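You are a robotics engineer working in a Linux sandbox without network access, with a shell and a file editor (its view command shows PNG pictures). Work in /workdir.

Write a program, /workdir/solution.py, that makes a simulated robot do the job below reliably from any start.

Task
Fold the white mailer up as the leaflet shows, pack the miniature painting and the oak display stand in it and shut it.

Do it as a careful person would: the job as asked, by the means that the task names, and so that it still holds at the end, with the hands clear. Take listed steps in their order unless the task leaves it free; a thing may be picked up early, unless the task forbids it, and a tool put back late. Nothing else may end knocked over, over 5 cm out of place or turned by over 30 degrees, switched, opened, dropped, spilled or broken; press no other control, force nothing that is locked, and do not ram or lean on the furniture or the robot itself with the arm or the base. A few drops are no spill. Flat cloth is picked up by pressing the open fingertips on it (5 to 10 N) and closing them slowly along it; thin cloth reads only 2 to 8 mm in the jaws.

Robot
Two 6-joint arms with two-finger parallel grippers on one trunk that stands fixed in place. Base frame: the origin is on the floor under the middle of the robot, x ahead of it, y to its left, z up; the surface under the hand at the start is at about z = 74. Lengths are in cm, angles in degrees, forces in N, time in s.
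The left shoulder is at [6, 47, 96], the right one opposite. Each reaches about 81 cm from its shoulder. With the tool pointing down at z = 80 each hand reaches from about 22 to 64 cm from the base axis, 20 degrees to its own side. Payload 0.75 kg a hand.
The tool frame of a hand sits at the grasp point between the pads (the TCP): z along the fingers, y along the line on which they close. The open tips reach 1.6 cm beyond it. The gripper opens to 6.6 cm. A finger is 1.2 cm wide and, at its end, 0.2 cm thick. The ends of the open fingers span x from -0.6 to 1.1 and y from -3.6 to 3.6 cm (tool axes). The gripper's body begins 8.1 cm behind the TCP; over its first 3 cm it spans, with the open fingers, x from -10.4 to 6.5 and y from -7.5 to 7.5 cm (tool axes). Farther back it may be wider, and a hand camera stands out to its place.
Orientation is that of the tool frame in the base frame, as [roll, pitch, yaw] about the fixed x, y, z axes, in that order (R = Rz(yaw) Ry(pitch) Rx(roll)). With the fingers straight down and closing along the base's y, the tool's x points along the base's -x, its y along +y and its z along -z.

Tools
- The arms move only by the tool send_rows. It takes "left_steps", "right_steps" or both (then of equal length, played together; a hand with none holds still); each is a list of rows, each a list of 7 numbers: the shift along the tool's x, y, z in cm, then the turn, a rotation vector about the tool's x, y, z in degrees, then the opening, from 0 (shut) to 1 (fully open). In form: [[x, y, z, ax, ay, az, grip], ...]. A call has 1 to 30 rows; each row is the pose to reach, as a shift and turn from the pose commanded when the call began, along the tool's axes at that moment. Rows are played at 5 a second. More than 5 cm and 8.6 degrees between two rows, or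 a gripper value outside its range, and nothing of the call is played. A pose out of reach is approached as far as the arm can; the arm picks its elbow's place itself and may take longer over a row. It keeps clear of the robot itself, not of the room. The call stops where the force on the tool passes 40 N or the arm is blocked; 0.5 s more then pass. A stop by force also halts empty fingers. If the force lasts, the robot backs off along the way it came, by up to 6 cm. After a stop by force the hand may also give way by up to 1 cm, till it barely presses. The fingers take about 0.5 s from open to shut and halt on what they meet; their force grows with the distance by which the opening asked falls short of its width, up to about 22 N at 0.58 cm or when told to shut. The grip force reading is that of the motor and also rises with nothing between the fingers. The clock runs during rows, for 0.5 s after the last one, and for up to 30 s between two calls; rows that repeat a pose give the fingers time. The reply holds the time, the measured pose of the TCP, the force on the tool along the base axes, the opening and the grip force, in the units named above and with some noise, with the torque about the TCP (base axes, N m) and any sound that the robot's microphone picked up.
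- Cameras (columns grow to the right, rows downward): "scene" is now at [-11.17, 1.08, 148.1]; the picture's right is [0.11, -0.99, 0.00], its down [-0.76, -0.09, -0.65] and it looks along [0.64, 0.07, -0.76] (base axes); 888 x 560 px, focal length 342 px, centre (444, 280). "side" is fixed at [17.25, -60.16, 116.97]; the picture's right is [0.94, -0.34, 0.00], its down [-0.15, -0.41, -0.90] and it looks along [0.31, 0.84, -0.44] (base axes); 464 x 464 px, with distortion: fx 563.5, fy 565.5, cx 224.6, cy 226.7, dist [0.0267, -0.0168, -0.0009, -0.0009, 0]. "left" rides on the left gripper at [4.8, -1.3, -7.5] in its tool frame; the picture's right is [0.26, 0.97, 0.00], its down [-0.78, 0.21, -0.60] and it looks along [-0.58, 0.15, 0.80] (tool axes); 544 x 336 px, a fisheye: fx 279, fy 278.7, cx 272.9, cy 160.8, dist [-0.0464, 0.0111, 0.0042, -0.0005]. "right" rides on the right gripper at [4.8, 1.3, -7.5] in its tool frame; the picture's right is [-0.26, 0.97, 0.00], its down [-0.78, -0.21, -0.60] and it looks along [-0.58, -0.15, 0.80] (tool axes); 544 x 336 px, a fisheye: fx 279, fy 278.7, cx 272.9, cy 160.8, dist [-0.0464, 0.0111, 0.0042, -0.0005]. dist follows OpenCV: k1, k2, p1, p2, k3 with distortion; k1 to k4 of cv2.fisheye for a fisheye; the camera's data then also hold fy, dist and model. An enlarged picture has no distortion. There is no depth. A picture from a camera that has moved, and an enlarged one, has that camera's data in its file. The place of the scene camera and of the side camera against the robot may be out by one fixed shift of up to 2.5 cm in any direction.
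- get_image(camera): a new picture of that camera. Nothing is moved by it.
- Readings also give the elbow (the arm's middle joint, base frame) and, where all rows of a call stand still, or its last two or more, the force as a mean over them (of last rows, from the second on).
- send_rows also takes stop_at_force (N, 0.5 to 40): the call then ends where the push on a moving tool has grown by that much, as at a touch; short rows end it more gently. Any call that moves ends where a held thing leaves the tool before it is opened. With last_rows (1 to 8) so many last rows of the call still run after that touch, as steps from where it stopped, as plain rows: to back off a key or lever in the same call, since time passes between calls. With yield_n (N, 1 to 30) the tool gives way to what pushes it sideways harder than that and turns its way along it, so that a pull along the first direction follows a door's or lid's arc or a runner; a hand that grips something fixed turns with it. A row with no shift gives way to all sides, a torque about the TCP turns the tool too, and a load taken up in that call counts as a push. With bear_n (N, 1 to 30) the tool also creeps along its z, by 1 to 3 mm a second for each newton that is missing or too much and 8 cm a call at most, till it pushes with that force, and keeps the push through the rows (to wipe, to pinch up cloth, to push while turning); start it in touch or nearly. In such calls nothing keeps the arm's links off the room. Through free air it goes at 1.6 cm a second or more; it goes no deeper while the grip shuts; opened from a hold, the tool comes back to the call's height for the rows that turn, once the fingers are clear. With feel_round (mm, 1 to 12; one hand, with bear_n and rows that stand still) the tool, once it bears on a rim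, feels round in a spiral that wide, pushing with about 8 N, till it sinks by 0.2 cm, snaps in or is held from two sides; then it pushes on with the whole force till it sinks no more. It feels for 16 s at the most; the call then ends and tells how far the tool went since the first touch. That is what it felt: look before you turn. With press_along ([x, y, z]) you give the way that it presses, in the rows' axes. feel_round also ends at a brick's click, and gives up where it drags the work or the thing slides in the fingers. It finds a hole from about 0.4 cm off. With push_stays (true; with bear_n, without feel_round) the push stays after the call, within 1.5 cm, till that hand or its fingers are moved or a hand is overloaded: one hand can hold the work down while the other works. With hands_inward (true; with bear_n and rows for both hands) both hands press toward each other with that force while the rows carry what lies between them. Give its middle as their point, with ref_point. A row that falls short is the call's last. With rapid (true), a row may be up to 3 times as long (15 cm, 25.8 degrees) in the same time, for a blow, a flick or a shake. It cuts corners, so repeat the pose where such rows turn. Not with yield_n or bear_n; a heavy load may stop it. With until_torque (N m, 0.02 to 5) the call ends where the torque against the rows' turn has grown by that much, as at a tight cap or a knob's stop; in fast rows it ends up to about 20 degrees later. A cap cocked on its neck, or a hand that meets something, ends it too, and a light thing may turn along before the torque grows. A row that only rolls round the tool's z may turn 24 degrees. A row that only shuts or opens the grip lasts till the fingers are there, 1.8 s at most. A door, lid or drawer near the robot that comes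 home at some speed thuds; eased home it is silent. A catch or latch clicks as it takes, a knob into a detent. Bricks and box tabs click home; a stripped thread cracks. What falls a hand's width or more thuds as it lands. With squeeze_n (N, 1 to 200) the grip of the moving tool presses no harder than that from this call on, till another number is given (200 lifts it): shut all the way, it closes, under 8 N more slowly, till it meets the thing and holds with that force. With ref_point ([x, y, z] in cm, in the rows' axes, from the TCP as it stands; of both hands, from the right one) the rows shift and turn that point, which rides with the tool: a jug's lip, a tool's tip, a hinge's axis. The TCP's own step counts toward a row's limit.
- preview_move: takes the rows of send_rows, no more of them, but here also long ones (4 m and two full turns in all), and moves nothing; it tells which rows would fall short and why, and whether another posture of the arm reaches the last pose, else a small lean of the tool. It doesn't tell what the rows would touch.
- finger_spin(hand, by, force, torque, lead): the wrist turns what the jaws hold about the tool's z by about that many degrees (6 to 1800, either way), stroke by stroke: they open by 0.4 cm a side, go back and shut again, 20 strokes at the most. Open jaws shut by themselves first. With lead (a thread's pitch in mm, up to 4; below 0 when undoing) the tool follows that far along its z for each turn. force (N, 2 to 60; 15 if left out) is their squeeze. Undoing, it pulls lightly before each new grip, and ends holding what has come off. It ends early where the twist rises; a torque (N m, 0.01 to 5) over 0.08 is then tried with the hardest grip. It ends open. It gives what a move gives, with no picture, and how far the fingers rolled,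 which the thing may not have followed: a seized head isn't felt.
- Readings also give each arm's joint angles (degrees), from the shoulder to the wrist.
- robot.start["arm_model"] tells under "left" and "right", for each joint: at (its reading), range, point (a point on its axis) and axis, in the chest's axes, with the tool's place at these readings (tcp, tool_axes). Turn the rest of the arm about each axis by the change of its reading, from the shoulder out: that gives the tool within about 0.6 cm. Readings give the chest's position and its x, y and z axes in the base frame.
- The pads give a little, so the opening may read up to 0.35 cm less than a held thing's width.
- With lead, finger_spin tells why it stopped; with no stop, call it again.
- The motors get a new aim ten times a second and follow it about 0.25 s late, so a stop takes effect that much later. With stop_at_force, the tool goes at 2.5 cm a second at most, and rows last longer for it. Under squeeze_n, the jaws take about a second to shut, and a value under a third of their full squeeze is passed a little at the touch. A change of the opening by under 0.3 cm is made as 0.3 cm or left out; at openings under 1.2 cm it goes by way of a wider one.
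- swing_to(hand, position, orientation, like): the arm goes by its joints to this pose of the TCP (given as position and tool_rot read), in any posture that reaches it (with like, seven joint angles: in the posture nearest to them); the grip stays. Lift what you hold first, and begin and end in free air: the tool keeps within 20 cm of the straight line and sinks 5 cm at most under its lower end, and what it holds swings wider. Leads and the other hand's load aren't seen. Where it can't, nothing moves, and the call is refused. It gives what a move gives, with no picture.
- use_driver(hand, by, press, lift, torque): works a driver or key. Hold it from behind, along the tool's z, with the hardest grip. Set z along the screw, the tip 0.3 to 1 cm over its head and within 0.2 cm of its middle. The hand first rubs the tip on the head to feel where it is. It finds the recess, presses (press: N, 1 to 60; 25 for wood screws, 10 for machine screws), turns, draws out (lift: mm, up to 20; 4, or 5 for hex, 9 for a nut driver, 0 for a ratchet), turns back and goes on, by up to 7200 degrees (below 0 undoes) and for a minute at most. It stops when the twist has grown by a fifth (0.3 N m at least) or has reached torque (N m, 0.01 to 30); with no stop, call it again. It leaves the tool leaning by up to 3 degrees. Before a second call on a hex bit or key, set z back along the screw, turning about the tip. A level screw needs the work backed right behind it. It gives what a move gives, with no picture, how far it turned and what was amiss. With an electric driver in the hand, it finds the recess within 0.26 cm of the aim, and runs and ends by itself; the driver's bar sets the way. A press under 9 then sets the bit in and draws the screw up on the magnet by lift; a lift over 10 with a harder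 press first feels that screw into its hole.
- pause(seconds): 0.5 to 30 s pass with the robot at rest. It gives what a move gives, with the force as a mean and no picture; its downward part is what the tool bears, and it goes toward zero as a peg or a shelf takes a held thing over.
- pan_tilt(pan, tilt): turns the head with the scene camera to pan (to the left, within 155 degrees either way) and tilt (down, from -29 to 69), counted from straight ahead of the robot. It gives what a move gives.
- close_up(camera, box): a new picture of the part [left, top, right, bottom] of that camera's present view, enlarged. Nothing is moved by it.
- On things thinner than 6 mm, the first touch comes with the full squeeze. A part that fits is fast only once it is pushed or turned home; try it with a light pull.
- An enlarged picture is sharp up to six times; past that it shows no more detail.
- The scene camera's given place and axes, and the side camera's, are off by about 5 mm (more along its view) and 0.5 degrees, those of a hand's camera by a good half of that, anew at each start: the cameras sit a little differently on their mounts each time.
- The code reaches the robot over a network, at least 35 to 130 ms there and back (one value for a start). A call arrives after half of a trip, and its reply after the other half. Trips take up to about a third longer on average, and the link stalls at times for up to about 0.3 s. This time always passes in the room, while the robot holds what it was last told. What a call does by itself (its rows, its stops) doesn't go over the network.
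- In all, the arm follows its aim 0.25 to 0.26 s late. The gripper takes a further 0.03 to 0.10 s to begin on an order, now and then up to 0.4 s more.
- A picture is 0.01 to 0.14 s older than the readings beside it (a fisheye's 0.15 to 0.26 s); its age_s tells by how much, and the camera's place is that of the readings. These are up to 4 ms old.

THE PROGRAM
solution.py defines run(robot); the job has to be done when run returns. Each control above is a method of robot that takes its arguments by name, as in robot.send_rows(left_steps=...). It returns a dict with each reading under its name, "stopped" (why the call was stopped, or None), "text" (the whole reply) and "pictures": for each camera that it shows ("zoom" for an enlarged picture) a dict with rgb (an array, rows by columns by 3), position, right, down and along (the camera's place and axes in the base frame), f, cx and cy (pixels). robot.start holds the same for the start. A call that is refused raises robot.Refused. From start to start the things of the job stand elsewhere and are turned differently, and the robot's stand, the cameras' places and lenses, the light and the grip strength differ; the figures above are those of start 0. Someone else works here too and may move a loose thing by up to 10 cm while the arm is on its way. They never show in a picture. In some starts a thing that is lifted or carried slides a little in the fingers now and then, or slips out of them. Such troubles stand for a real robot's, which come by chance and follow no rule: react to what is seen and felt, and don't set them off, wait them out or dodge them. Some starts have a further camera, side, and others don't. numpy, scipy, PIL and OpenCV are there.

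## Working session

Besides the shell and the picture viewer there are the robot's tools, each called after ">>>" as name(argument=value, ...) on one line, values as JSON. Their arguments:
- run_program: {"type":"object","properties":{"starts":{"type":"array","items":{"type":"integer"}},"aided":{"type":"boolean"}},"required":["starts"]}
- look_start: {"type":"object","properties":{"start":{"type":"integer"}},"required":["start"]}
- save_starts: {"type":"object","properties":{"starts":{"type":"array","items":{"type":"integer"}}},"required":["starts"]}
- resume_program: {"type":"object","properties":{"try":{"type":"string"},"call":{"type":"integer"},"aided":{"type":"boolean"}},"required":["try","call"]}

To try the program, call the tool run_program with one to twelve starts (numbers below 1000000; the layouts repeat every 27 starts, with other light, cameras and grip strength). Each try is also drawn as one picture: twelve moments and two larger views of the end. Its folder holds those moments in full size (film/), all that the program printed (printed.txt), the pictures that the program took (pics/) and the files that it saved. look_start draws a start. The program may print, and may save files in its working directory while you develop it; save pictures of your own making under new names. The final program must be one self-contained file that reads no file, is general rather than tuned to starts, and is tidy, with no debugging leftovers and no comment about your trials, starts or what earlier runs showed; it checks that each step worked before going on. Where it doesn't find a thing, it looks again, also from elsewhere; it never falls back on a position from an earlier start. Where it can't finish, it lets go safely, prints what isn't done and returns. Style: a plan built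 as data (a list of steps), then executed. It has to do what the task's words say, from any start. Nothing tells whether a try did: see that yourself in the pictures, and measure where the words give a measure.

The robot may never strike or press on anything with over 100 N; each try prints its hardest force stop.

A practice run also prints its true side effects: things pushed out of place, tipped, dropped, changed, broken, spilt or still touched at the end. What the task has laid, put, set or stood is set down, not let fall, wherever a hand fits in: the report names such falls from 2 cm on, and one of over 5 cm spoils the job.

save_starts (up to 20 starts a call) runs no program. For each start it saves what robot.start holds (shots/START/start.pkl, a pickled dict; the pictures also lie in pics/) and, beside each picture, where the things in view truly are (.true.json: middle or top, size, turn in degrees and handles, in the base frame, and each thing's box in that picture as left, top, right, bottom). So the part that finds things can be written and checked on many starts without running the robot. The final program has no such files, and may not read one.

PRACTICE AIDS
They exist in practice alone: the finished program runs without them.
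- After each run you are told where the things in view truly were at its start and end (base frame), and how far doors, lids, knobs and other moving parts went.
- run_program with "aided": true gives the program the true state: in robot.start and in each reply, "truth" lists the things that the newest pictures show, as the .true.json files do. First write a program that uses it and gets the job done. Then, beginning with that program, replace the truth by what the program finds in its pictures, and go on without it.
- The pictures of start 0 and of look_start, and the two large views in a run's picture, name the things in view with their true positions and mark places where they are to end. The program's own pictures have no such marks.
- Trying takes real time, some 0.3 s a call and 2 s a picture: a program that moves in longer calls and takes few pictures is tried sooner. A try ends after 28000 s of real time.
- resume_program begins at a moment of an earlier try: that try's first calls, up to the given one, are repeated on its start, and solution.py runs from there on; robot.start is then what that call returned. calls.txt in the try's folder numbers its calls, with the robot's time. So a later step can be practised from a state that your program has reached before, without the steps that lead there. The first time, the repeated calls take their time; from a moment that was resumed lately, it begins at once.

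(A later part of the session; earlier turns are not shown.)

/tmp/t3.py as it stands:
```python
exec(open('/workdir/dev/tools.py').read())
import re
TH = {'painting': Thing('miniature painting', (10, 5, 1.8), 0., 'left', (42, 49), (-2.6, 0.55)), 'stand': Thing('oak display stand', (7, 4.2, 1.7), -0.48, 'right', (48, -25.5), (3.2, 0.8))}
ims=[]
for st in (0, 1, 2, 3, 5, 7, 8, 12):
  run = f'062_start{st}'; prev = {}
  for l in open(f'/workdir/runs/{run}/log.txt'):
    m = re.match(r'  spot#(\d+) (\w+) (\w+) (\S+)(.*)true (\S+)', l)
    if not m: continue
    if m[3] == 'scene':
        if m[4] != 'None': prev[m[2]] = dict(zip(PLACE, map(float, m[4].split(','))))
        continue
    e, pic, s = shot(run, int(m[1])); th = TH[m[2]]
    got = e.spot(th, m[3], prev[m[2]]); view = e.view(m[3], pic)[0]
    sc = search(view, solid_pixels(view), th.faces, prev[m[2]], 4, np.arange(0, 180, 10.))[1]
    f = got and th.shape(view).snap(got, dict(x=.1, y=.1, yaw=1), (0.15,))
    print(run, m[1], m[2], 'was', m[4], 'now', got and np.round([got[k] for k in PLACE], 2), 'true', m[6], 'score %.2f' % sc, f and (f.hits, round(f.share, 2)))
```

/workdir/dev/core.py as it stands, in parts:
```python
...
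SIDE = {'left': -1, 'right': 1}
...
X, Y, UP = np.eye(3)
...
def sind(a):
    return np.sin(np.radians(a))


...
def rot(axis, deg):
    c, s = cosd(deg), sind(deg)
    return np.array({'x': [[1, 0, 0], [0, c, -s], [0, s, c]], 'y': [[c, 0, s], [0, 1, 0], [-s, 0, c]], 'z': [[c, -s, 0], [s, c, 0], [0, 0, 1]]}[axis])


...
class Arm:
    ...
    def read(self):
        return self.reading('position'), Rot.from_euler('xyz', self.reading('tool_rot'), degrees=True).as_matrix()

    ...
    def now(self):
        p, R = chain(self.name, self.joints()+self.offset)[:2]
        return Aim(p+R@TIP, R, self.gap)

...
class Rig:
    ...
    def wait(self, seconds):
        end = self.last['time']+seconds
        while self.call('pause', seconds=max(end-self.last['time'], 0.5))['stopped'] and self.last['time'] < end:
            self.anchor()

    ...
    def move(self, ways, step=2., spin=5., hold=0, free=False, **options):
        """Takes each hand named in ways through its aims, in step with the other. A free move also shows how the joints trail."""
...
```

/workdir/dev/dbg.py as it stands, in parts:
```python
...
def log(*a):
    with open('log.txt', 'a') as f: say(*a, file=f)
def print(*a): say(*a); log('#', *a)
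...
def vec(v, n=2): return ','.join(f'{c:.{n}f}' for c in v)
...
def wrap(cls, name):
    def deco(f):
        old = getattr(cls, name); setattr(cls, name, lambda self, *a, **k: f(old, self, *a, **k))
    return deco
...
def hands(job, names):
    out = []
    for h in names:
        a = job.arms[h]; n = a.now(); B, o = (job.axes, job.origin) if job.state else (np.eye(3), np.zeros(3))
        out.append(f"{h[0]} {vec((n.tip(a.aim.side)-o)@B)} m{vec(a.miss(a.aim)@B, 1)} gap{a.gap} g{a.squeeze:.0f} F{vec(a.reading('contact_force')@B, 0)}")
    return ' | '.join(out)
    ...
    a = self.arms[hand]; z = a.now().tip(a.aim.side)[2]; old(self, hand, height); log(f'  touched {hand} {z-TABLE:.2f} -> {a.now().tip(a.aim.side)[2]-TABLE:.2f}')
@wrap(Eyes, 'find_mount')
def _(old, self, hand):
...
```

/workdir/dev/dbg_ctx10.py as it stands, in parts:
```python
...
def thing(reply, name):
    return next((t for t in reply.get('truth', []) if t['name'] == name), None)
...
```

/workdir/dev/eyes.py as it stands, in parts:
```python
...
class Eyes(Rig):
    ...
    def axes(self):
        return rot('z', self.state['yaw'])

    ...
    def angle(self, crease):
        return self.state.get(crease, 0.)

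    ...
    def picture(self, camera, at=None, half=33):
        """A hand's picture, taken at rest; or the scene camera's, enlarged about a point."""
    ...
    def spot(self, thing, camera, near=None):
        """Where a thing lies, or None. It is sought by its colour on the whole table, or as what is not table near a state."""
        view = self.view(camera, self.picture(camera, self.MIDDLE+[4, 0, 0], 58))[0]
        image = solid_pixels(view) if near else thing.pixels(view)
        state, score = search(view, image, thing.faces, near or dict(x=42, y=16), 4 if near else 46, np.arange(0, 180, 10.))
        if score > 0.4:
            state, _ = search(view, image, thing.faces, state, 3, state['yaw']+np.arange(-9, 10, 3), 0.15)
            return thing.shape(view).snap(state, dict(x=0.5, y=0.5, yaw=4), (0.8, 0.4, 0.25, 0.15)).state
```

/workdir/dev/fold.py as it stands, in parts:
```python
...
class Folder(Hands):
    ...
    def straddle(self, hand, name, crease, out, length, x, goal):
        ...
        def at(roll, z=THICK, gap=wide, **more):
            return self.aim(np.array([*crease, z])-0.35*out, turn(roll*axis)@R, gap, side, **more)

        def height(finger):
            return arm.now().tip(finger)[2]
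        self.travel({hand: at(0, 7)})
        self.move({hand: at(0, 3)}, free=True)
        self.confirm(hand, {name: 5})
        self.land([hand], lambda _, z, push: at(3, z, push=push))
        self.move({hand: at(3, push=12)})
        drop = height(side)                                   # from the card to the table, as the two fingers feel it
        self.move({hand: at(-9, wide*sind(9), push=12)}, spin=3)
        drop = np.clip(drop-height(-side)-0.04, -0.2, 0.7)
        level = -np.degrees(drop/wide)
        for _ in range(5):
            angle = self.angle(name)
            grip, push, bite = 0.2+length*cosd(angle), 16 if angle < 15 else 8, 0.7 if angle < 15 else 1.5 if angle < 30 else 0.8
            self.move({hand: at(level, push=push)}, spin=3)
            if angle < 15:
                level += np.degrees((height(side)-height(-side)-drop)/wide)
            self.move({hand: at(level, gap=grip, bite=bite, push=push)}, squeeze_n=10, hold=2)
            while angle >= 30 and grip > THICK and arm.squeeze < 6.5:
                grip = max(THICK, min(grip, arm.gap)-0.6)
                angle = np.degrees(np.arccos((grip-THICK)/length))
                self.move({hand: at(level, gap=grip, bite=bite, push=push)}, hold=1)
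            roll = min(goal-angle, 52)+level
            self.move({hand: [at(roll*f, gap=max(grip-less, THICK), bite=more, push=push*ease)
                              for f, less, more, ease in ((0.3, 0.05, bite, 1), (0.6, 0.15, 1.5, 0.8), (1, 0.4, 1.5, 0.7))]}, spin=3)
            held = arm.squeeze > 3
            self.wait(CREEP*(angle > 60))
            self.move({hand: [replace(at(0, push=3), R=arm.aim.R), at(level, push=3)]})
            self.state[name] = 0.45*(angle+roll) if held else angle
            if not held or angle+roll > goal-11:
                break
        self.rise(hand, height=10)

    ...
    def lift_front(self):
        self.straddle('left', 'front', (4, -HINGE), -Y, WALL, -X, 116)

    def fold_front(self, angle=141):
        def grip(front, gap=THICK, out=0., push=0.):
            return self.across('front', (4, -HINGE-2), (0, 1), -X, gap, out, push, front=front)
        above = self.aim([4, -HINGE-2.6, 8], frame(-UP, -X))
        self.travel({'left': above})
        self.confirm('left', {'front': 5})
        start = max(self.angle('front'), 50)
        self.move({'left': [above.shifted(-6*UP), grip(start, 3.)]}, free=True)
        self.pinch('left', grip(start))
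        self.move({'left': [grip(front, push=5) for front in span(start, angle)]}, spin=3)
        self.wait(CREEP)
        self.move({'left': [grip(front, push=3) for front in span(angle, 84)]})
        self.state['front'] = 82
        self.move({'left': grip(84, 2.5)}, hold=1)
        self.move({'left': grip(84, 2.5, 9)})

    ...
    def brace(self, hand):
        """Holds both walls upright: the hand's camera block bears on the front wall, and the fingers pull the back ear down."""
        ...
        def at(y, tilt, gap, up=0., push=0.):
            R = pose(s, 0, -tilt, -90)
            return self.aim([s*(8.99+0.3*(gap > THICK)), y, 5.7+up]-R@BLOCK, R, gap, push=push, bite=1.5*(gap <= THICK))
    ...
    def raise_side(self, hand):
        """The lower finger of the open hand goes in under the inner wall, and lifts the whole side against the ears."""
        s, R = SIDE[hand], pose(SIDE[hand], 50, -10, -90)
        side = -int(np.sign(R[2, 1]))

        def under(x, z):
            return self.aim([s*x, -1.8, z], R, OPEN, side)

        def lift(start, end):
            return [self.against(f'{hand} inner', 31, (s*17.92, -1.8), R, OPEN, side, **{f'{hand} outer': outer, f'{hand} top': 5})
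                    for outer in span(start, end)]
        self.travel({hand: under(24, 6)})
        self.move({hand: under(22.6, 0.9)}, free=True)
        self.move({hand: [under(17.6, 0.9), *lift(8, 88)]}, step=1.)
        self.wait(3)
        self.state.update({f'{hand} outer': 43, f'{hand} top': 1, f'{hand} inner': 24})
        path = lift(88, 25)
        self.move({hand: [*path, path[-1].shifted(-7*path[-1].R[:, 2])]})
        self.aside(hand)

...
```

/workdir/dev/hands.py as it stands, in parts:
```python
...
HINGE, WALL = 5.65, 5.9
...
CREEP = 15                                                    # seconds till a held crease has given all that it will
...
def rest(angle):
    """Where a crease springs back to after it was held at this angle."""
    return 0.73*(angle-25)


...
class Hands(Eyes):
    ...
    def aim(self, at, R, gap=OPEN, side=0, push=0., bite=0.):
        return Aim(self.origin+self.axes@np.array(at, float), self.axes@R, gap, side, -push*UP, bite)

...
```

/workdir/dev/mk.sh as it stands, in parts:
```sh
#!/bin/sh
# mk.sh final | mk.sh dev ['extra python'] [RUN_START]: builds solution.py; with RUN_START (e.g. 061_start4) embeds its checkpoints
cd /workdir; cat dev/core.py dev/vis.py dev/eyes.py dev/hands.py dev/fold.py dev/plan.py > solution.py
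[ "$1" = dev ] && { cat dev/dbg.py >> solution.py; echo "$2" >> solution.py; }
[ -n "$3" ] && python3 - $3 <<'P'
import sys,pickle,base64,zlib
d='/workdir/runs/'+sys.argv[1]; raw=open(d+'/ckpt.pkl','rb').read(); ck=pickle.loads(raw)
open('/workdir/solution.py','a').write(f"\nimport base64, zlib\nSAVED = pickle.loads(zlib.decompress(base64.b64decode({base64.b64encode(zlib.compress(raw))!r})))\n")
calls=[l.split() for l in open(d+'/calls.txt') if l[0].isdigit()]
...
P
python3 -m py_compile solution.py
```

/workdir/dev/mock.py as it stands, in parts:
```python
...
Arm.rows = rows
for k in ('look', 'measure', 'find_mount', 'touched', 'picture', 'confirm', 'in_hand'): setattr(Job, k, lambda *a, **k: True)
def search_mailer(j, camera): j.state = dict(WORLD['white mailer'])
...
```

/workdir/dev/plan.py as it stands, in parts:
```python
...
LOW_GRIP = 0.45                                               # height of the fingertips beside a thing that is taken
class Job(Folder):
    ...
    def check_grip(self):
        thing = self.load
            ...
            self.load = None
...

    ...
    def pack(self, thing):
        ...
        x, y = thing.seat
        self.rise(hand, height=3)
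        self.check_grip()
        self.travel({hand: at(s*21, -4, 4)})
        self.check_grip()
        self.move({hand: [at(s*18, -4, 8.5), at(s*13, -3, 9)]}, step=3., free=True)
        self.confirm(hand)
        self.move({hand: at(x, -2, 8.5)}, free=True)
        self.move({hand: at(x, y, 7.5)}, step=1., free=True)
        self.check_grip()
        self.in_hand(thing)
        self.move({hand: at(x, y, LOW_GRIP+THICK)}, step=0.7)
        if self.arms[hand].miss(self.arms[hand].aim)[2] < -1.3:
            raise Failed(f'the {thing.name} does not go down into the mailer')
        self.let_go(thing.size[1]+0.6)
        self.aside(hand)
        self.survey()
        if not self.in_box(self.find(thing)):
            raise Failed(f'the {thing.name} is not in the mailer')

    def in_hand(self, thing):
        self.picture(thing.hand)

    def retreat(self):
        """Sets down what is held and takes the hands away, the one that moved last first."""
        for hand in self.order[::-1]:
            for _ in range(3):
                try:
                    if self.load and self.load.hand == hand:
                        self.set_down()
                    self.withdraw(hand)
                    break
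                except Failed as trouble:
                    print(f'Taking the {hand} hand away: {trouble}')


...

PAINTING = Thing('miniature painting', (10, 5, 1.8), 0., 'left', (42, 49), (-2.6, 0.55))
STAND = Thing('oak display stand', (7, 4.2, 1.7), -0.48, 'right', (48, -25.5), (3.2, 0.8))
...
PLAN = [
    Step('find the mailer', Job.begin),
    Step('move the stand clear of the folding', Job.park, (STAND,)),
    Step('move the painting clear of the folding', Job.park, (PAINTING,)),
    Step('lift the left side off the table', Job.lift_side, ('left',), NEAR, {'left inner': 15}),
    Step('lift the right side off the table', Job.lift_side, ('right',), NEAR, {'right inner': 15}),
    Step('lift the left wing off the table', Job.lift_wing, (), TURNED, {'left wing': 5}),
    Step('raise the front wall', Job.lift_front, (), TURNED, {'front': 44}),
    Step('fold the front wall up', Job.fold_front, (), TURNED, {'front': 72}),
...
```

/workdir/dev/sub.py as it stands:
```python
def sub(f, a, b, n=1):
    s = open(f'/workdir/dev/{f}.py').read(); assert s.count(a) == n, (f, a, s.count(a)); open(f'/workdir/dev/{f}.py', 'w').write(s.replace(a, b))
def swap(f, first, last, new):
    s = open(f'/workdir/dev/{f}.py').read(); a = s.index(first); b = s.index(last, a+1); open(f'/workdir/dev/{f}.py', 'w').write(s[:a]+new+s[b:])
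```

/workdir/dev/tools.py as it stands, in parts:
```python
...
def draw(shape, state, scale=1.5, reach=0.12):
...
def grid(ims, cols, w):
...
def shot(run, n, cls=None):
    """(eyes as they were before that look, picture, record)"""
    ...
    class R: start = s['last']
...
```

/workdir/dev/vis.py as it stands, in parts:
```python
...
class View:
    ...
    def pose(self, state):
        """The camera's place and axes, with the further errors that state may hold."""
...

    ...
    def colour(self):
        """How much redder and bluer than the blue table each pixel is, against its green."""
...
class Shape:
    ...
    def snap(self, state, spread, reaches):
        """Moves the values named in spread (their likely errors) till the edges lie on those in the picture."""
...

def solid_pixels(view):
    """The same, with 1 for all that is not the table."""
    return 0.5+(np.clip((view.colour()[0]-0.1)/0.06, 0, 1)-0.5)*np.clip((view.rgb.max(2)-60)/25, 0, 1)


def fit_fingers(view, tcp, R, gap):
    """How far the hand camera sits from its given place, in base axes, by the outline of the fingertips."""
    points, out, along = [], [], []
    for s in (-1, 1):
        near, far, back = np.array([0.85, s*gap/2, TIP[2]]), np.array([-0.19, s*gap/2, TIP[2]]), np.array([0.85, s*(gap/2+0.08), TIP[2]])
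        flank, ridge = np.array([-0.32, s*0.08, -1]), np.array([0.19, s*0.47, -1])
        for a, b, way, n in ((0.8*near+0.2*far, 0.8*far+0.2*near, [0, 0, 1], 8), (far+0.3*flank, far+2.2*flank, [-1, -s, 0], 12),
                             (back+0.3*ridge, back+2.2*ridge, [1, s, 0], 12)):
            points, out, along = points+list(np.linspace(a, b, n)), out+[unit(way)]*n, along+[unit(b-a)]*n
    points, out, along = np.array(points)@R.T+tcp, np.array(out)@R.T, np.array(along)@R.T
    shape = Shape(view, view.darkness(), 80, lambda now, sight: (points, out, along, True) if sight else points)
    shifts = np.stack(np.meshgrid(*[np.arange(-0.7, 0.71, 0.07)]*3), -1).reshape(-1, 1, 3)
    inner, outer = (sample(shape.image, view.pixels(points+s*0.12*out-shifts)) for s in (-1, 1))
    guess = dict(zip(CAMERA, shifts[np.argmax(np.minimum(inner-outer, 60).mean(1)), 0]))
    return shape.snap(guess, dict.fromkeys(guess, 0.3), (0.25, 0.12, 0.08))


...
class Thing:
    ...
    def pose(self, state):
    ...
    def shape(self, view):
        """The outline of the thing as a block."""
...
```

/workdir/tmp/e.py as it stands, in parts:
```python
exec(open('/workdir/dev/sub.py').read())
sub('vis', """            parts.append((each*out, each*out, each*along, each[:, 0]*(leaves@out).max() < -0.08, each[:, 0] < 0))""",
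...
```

View /workdir/tmp/a.png

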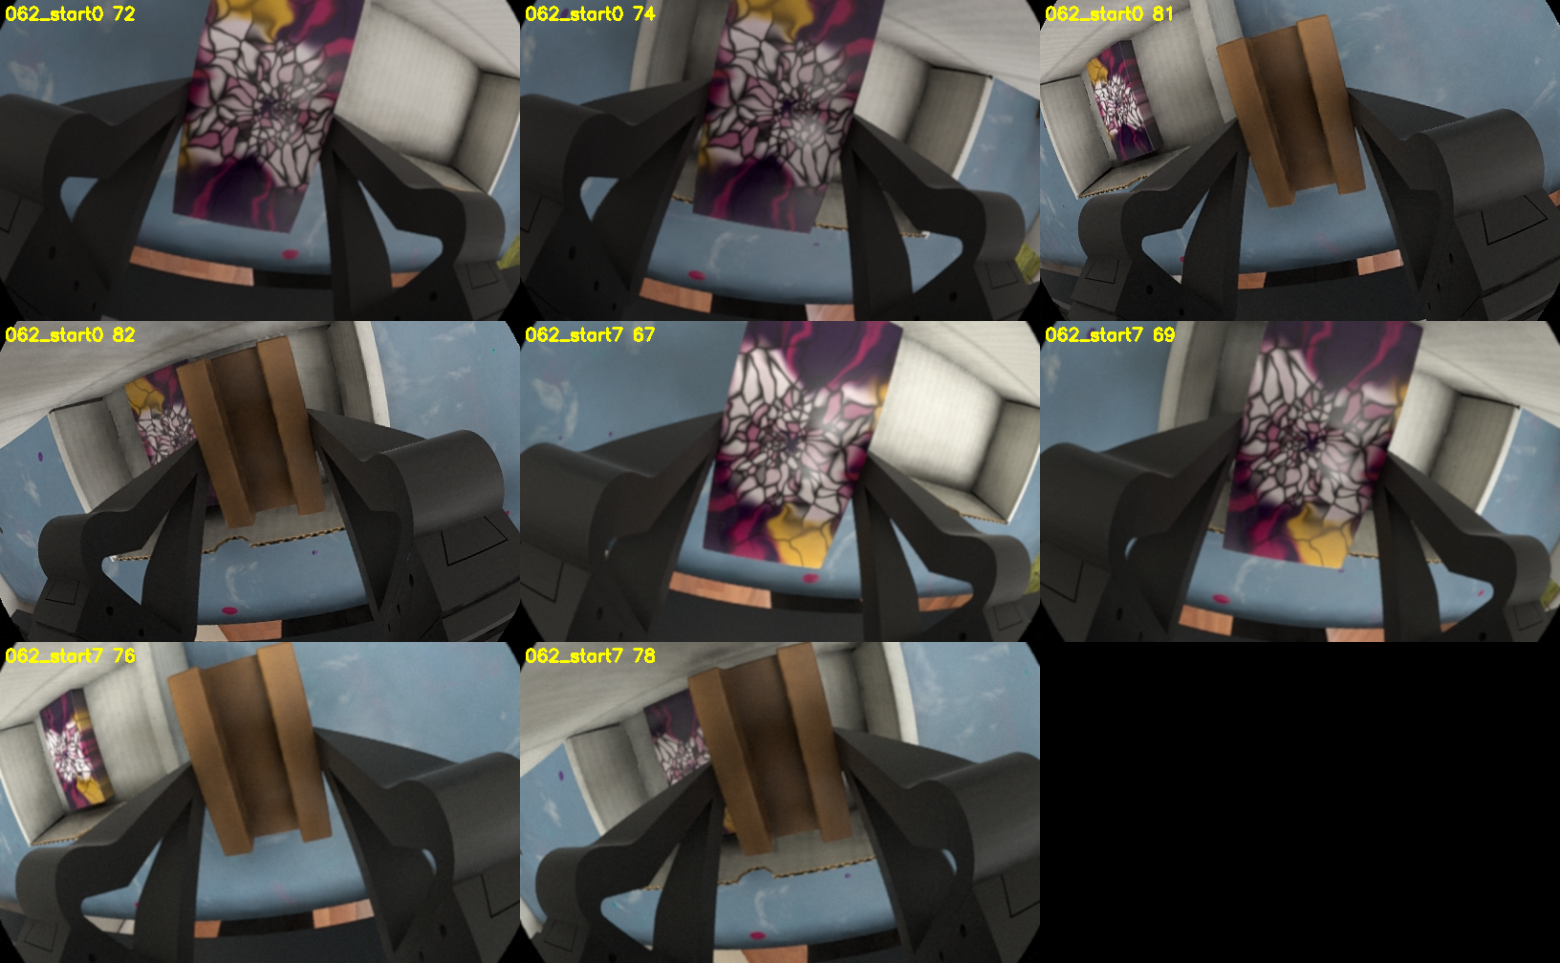

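```bash
cd /workdir && cat > /tmp/ed.py <<'EOF'
exec(open('/workdir/dev/sub.py').read())
swap('vis', 'def solid_pixels(', 'def fit_fingers(', '''def solid_pixels(view):
    """The same, with 1 for all that is not the table."""
    red, _ = view.colour()
    return 0.5+(np.clip((red-0.1)/0.06, 0, 1)-0.5)*np.clip(np.maximum((view.rgb.max(2)-60)/25, (red-0.36)/0.08), 0, 1)


''')
sub('eyes', '''            return thing.shape(view).snap(state, dict(x=0.5, y=0.5, yaw=4), (0.8, 0.4, 0.25, 0.15)).state
''', '''            return thing.fit(view, state, dict(x=0.5, y=0.5, yaw=4))
''')
sub('eyes', "if score > 0.4:", "if score > (0.3 if near else 0.4):")
open('/workdir/dev/vis.py', 'a').write('''
    def fit(self, view, state, spread):
        """The state in which the outline fits best, tried from several places along the thing's length."""
        shape, (p, R) = self.shape(view), self.pose(state)
        guesses = [{**state, **dict(zip('xy', p+slid*R[:, 0]))} for slid in (0, -0.7, 0.7, -1.4, 1.4)]
        return max((shape.snap(guess, spread, (0.7, 0.4, 0.25, 0.15)) for guess in guesses), key=lambda fit: fit.hits).state
''')
swap('plan', '    def in_hand(', '    def retreat(', '''    def slide(self, thing):
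        """How far a thing that is held over the mailer sits toward the lid in the jaws."""
        view, tip = self.view(thing.hand, self.picture(thing.hand))[0], self.arms[thing.hand].now().at
        state = dict(zip('xyz', tip+(thing.size[2]/2-LOW_GRIP)*UP), yaw=self.state['yaw']+90)
        state = thing.fit(view, state, dict(x=0.3, y=0.3, z=0.2, yaw=1, pitch=4))
        return (thing.pose(state)[0]-tip)@self.axes[:, 1]

''')
EOF
python3 /tmp/ed.py && python3 /tmp/t3.py | grep painting | cut -c1-140 | sed 's/np.int64//; s/np.float64//' ; cat > /tmp/t5.py <<'EOF'
exec(open('/workdir/dev/tools.py').read())
for _n in ('hands', 'fold', 'plan'): exec(open(f'/workdir/dev/{_n}.py').read())
ims=[]
for run, n, th in [('062_start0',72,PAINTING),('062_start0',74,PAINTING),('062_start7',67,PAINTING),('062_start7',69,PAINTING),('062_start0',81,STAND),('062_start0',82,STAND),('062_start7',76,STAND),('062_start7',78,STAND)]:
    e, pic, s = shot(run, n, Job); T = s['true']; t = s['items'][th.name]
    got = []; old = Thing.fit
    Thing.fit = lambda self, v, st, sp: got.append((v, old(self, v, st, sp))) or got[-1][1]
    sl = e.slide(th); Thing.fit = old
    true = (np.array(t['centre'])-[T['x'], T['y'], 74])@rot('z', T['yaw']); tip = (e.arms[th.hand].now().at-e.origin)@e.axes
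    print(run, n, 'slide %.2f' % sl, 'fit', (th.pose(got[0][1])[0]-e.origin)@e.axes, 'pitch %.1f' % got[0][1]['pitch'], 'true', true, t['tilt'], 'tip', tip)
    ims.append(draw(th.shape(got[0][0]), got[0][1]))
grid(ims, 4, 400)
EOF
python3 /tmp/t5.py
```

```text
062_start0 20 painting was 29.72,46.68,116.62 now [ 29.71  46.69 115.48] true 29.4,47.2,74.9,117 score 0.64 ((55), (0.76))
062_start0 21 painting was 29.65,46.71,116.99 now [ 29.64  46.72 116.98] true 29.4,47.2,74.9,117 score 0.67 ((69), (0.92))
062_start0 64 painting was None now [42.13 49.28 -0.07] true 42.0,49.6,74.9,-180 score 0.69 ((55), (0.75))
062_start0 67 painting was None now [42.14 49.26 -0.02] true 42.0,49.6,74.9,-180 score 0.70 ((53), (0.73))
062_start0 70 painting was 42.16,49.27,0.12 now [42.16 49.28  0.07] true 42.0,49.6,74.9,-180 score 0.70 ((55), (0.73))
062_start0 71 painting was 42.16,49.25,-0.08 now [42.16 49.28  0.25] true 42.0,49.6,74.9,-180 score 0.66 ((71), (0.97))
062_start1 20 painting was 43.00,48.56,133.07 now [ 42.99  48.56 133.11] true 42.9,48.8,74.9,-47 score 0.68 ((65), (0.87))
062_start1 21 painting was 42.92,48.64,132.71 now [ 42.92  48.64 132.59] true 42.9,48.8,74.9,-47 score 0.69 ((70), (0.9))
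062_start2 20 painting was 42.54,48.45,16.56 now [42.54 48.45 16.55] true 43.4,48.2,74.9,16 score 0.69 ((70), (0.95))
062_start2 21 painting was 42.47,48.36,15.91 now [42.47 48.36 15.91] true 43.4,48.2,74.9,16 score 0.66 ((70), (0.93))
062_start3 20 painting was 38.43,40.52,58.66 now [38.43 40.53 58.69] true 37.7,41.0,74.9,-121 score 0.75 ((61), (0.7))
062_start3 21 painting was 38.40,40.48,58.79 now [38.38 40.5  59.52] true 37.7,41.0,74.9,-121 score 0.72 ((72), (0.9))
062_start5 20 painting was None now [26.19 46.97 75.1 ] true 25.9,46.7,74.9,76 score 0.70 ((64), (0.85))
062_start5 23 painting was None now [26.18 46.96 74.98] true 25.9,46.7,74.9,76 score 0.70 ((63), (0.85))
062_start5 26 painting was None now [26.21 46.99 75.14] true 25.9,46.7,74.9,76 score 0.71 ((62), (0.83))
062_start5 29 painting was None now [26.17 46.96 75.2 ] true 25.9,46.7,74.9,76 score 0.70 ((61), (0.81))
062_start7 20 painting was None now [28.76 43.08 88.21] true 28.4,43.5,74.9,88 score 0.72 ((66), (0.87))
062_start7 23 painting was None now [28.76 43.11 88.21] true 28.4,43.5,74.9,88 score 0.73 ((67), (0.88))
062_start7 26 painting was 28.77,43.10,88.20 now [28.78 43.1  88.19] true 28.4,43.5,74.9,88 score 0.74 ((63), (0.83))
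062_start7 27 painting was 28.79,43.08,88.15 now [28.79 43.08 88.15] true 28.4,43.5,74.9,88 score 0.73 ((71), (0.93))
062_start7 65 painting was 42.40,49.19,1.20 now [42.4  49.19  1.16] true 41.8,49.7,74.9,1 score 0.72 ((53), (0.7))
062_start7 66 painting was 42.37,49.17,1.01 now [42.37 49.17  1.02] true 41.8,49.7,74.9,1 score 0.71 ((72), (0.95))
062_start8 20 painting was 41.94,41.28,143.76 now [ 41.94  41.28 143.82] true 40.9,42.3,74.9,-36 score 0.74 ((62), (0.79))
062_start8 21 painting was 41.91,41.28,143.53 now [ 41.91  41.28 143.51] true 40.9,42.3,74.9,-36 score 0.72 ((78), (0.96))
062_start12 20 painting was None now [ 54.39  36.48 133.26] true 54.8,36.6,74.9,-46 score 0.69 ((54), (0.73))
062_start12 23 painting was None now [ 54.37  36.47 133.49] true 54.8,36.6,74.9,-46 score 0.63 ((52), (0.71))
062_start12 26 painting was 54.46,36.45,133.54 now [ 54.46  36.45 133.55] true 54.8,36.6,74.9,-46 score 0.59 ((55), (0.74)
062_start12 27 painting was 54.50,36.39,133.75 now [ 54.5   36.39 133.75] true 54.8,36.6,74.9,-46 score 0.55 ((72), (0.96)
062_start0 72 slide 0.08 fit [-12.89  -2.97   9.29] pitch -1.6 true [-13.2  -2.8   9.4] 1 tip [-12.94  -3.05   8.99]
062_start0 74 slide 0.16 fit [-2.47  0.91  7.82] pitch -0.6 true [-2.71  0.55  7.9 ] 1 tip [-2.5   0.75  7.5 ]
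062_start7 67 slide 0.11 fit [-12.96  -2.79   9.61] pitch -0.5 true [-13.15  -2.57   9.8 ] 0 tip [-12.95  -2.9    9.23]
062_start7 69 slide 0.14 fit [-2.56  0.82  7.9 ] pitch -0.6 true [-2.79  0.65  8.1 ] 0 tip [-2.52  0.68  7.52]
062_start0 81 slide -0.09 fit [13.16 -3.2   9.29] pitch -0.6 true [12.86 -3.18  9.3 ] 0 tip [12.83 -3.11  9.  ]
062_start0 82 slide -0.09 fit [3.46 0.76 7.86] pitch -1.5 true [3.29 0.76 7.8 ] 0 tip [3.12 0.85 7.5 ]
062_start7 76 slide 0.10 fit [13.28 -2.97  9.48] pitch -0.9 true [14.  -2.2  9.6] 0 tip [13.01 -3.07  8.98]
062_start7 78 slide 0.08 fit [3.4  1.09 7.97] pitch -0.0 true [3.3 1.3 8.2] 0 tip [3.11 1.01 7.56]
```

View /workdir/tmp/a.png

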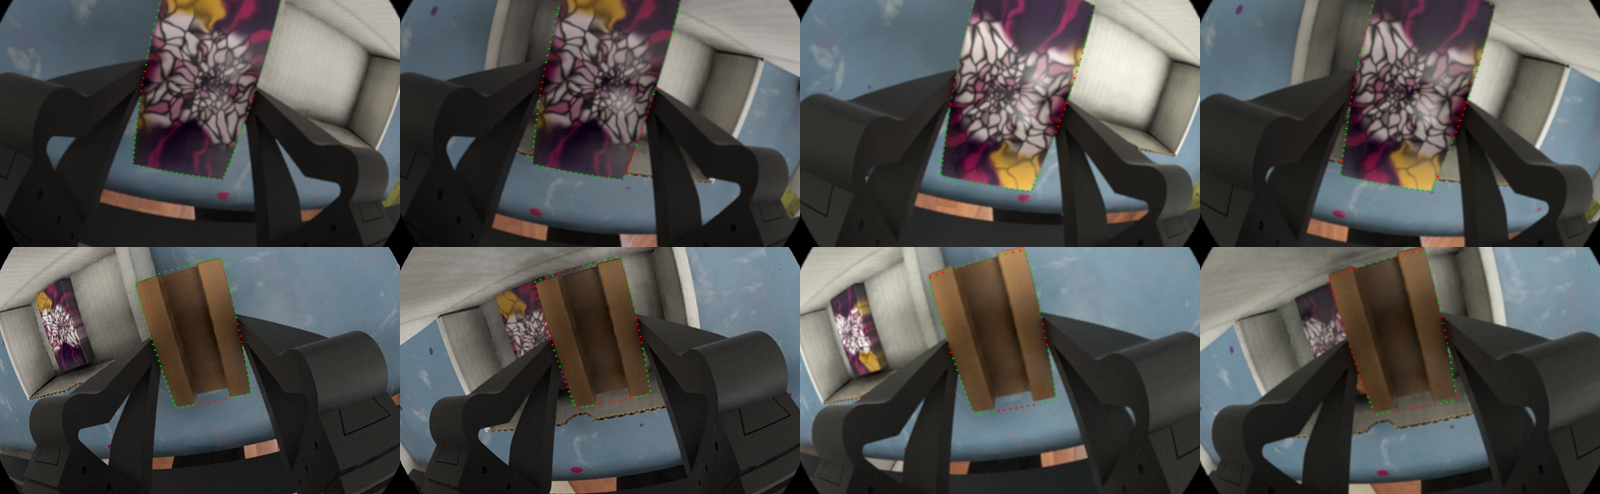

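```bash
cd /workdir && cat > /tmp/ed.py <<'EOF'
exec(open('/workdir/dev/sub.py').read())
sub('plan', '''        self.move({hand: at(x, y, 7.5)}, step=1., free=True)
        self.check_grip()
        self.in_hand(thing)
''', '''        y -= self.slide(thing)
        self.move({hand: at(x, y, 7.5)}, step=1., free=True)
        self.check_grip()
''')
sub('plan', "(-2.6, 0.55)", "(-2.6, 0.6)")
sub('mock', "'confirm', 'in_hand'): setattr(Job, k, lambda *a, **k: True)", "'confirm'): setattr(Job, k, lambda *a, **k: True)\nJob.slide = lambda *a: 0\n_br = Job.brace\ndef brace(j, h):\n    j.state.update(front=90, back=90); _br(j, h)\nJob.brace = brace")
sub('dbg', "@wrap(Eyes, 'find_mount')", '''@wrap(Job, 'slide')
def _(old, self, thing):
    v = old(self, thing); log(f'  slide#{self.shots} {v:.2f}'); return v
@wrap(Eyes, 'find_mount')''')
sub('dbg', "f\"{h[0]} {vec((n.tip(a.aim.side)-o)@B)} m", "f\"{h[0]} {vec((n.tip(a.aim.side)-o)@B)}{f' o{n.tip(-a.aim.side)[2]-o[2]:.2f}' if a.aim.side else ''} m")
EOF
python3 /tmp/ed.py && python3 dev/mock.py 4
```

```text
start 4 step 6 t=274: l plate 0.6 rail@straddle:18
start 4 step 7 t=316: l table 1.1 rail@fold_front:9; l plate 0.0 rail@fold_front:7
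start 4 step 8 t=373: r plate 2.5 d405@hold:7
start 4 step 9 t=444: l plate 1.9 rail@drag:20; l leaflet 0.0 rail@fold_back:7
start 4 step 12 t=666: hands 1.8 @grip:2
start 4 step 13 t=718: r counter 1.3 wrist@raise_side:12; hands 2.3 @roll_side:16
start 4 step 17 t=880: r q4 0.5 @bend_wing:8
start 4 step 18 t=933: l q4 5.4 @bend_wing:8
start 4 total 1022
```

```bash
cd /workdir && cat > /tmp/ed.py <<'EOF'
exec(open('/workdir/dev/sub.py').read())
sub('fold', "at(-9, wide*sind(9), push=12)", "at(-6, wide*sind(6), push=12)")
sub('fold', "pose(SIDE[hand], 50, -10, -90)", "pose(SIDE[hand], 47, -10, -90)")
EOF
python3 /tmp/ed.py; for a in 50 56 62 68; do sed "s/^LIM = /_ff = Job.fold_front\ndef ff(j):\n    j.state['front'] = $a; _ff(j)\nPLAN[7].do = ff\nLIM = /" dev/mock.py > /tmp/mock2.py; python3 /tmp/mock2.py 4,0 6 7; done; python3 dev/mock.py 4 12 13;  grep -h "box" runs/062_start*/log.txt | grep -E "fold_front" | grep -o "box [0-9.,-]*" | sort | uniq | head -30 | tr '\n' ' '
```

```text
start 4 step 6 t=272: l plate 1.1 rail@straddle:18
start 4 step 7 t=315: l table 1.1 rail@fold_front:9; l plate 0.0 rail@fold_front:7
start 0 step 6 t=270: l plate 1.1 rail@straddle:18
start 0 step 7 t=313: l table 1.1 rail@fold_front:9; l plate 0.0 rail@fold_front:7
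start 4 step 6 t=272: l plate 1.1 rail@straddle:18
start 4 step 7 t=314: l table 1.1 rail@fold_front:9; l plate 0.0 rail@fold_front:7
start 0 step 6 t=270: l plate 1.1 rail@straddle:18
start 0 step 7 t=312: l table 1.1 rail@fold_front:9; l plate 0.0 rail@fold_front:7
start 4 step 6 t=272: l plate 1.1 rail@straddle:18
start 4 step 7 t=313: l table 1.1 rail@fold_front:9; l plate 0.0 rail@fold_front:7
start 0 step 6 t=270: l plate 1.1 rail@straddle:18
start 0 step 7 t=311: l table 1.1 rail@fold_front:9; l plate 0.0 rail@fold_front:7
start 4 step 6 t=272: l plate 1.1 rail@straddle:18
start 4 step 7 t=313: l table 1.1 rail@fold_front:9; l plate 0.9 rail@fold_front:7
start 0 step 6 t=270: l plate 1.1 rail@straddle:18
start 0 step 7 t=311: l table 1.1 rail@fold_front:9; l plate 0.9 rail@fold_front:7
start 4 step 12 t=664: hands 1.8 @grip:2
start 4 step 13 t=716: hands 2.3 @roll_side:16
box 33.0,8.9,-66 box 33.1,8.6,-67 box 33.5,8.7,-67 box 33.5,9.3,-68 box 33.6,8.7,-67 box 33.6,9.0,-65 box 33.6,9.2,-68 box 33.8,8.4,-66 box 33.8,8.4,-67 box 33.8,9.3,-68 box 33.8,9.4,-67 box 33.9,9.2,-69 box 33.9,9.5,-68 box 34.0,8.5,-66 box 34.0,9.1,-69 box 34.1,8.3,-66 box 34.1,8.5,-68 box 34.1,8.6,-67 box 34.1,8.8,-68 box 34.2,8.9,-66 box 34.3,8.7,-66 box 34.3,9.0,-68 box 34.4,8.4,-67 box 34.5,8.5,-67 box 34.5,8.6,-67 box 34.8,8.9,-65 box 35.0,8.2,-66 
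```

```bash
cd /workdir && cat > /tmp/ed.py <<'EOF'
exec(open('/workdir/dev/sub.py').read())
sub('fold', "'front', (4, -HINGE), -Y", "'front', (6, -HINGE), -Y")
sub('fold', "(4, -HINGE-2), (0, 1)", "(6.5, -HINGE-2), (0, 1)")
sub('fold', "self.aim([4, -HINGE-2.6, 8]", "self.aim([6.5, -HINGE-2, 8]")
sub('fold', "max(self.angle('front'), 50)", "max(self.angle('front'), 63)")
sub('plan', "{'front': 44}", "{'front': 52}")
EOF
python3 /tmp/ed.py; python3 dev/mock.py 4,0 6 7; sh dev/mk.sh dev
```

```text
Try 1 to raise the front wall: the front is at 51 degrees
Try 2 to raise the front wall: the front is at 51 degrees
Try 3 to raise the front wall: the front is at 51 degrees
Try 4 to raise the front wall: the front is at 51 degrees
start 4 step 6 t=429: l plate 1.9 rail@straddle:18
Try 1 to raise the front wall: the front is at 51 degrees
Try 2 to raise the front wall: the front is at 51 degrees
Try 3 to raise the front wall: the front is at 51 degrees
Try 4 to raise the front wall: the front is at 51 degrees
start 0 step 6 t=427: l plate 1.9 rail@straddle:18
```

```bash
cd /workdir && cat > /tmp/ed.py <<'EOF'
exec(open('/workdir/dev/sub.py').read())
sub('fold', '''            held = arm.squeeze > 3
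            self.wait(CREEP*(angle > 60))
''', '''            held, upright = arm.squeeze > 3, angle > 60
            self.wait(CREEP*upright)
''')
sub('fold', "self.state[name] = 0.45*(angle+roll) if held else angle", "self.state[name] = rest(angle+roll) if upright else 0.45*(angle+roll) if held else angle")
EOF
python3 /tmp/ed.py; python3 dev/mock.py 4 6 7; sh dev/mk.sh dev
```

```text
start 4 step 6 t=273: l plate 1.9 rail@straddle:18
start 4 step 7 t=314: l limit 3.1 j1@fold_front:9; l table 1.1 rail@fold_front:9; l plate 0.9 rail@fold_front:7
```

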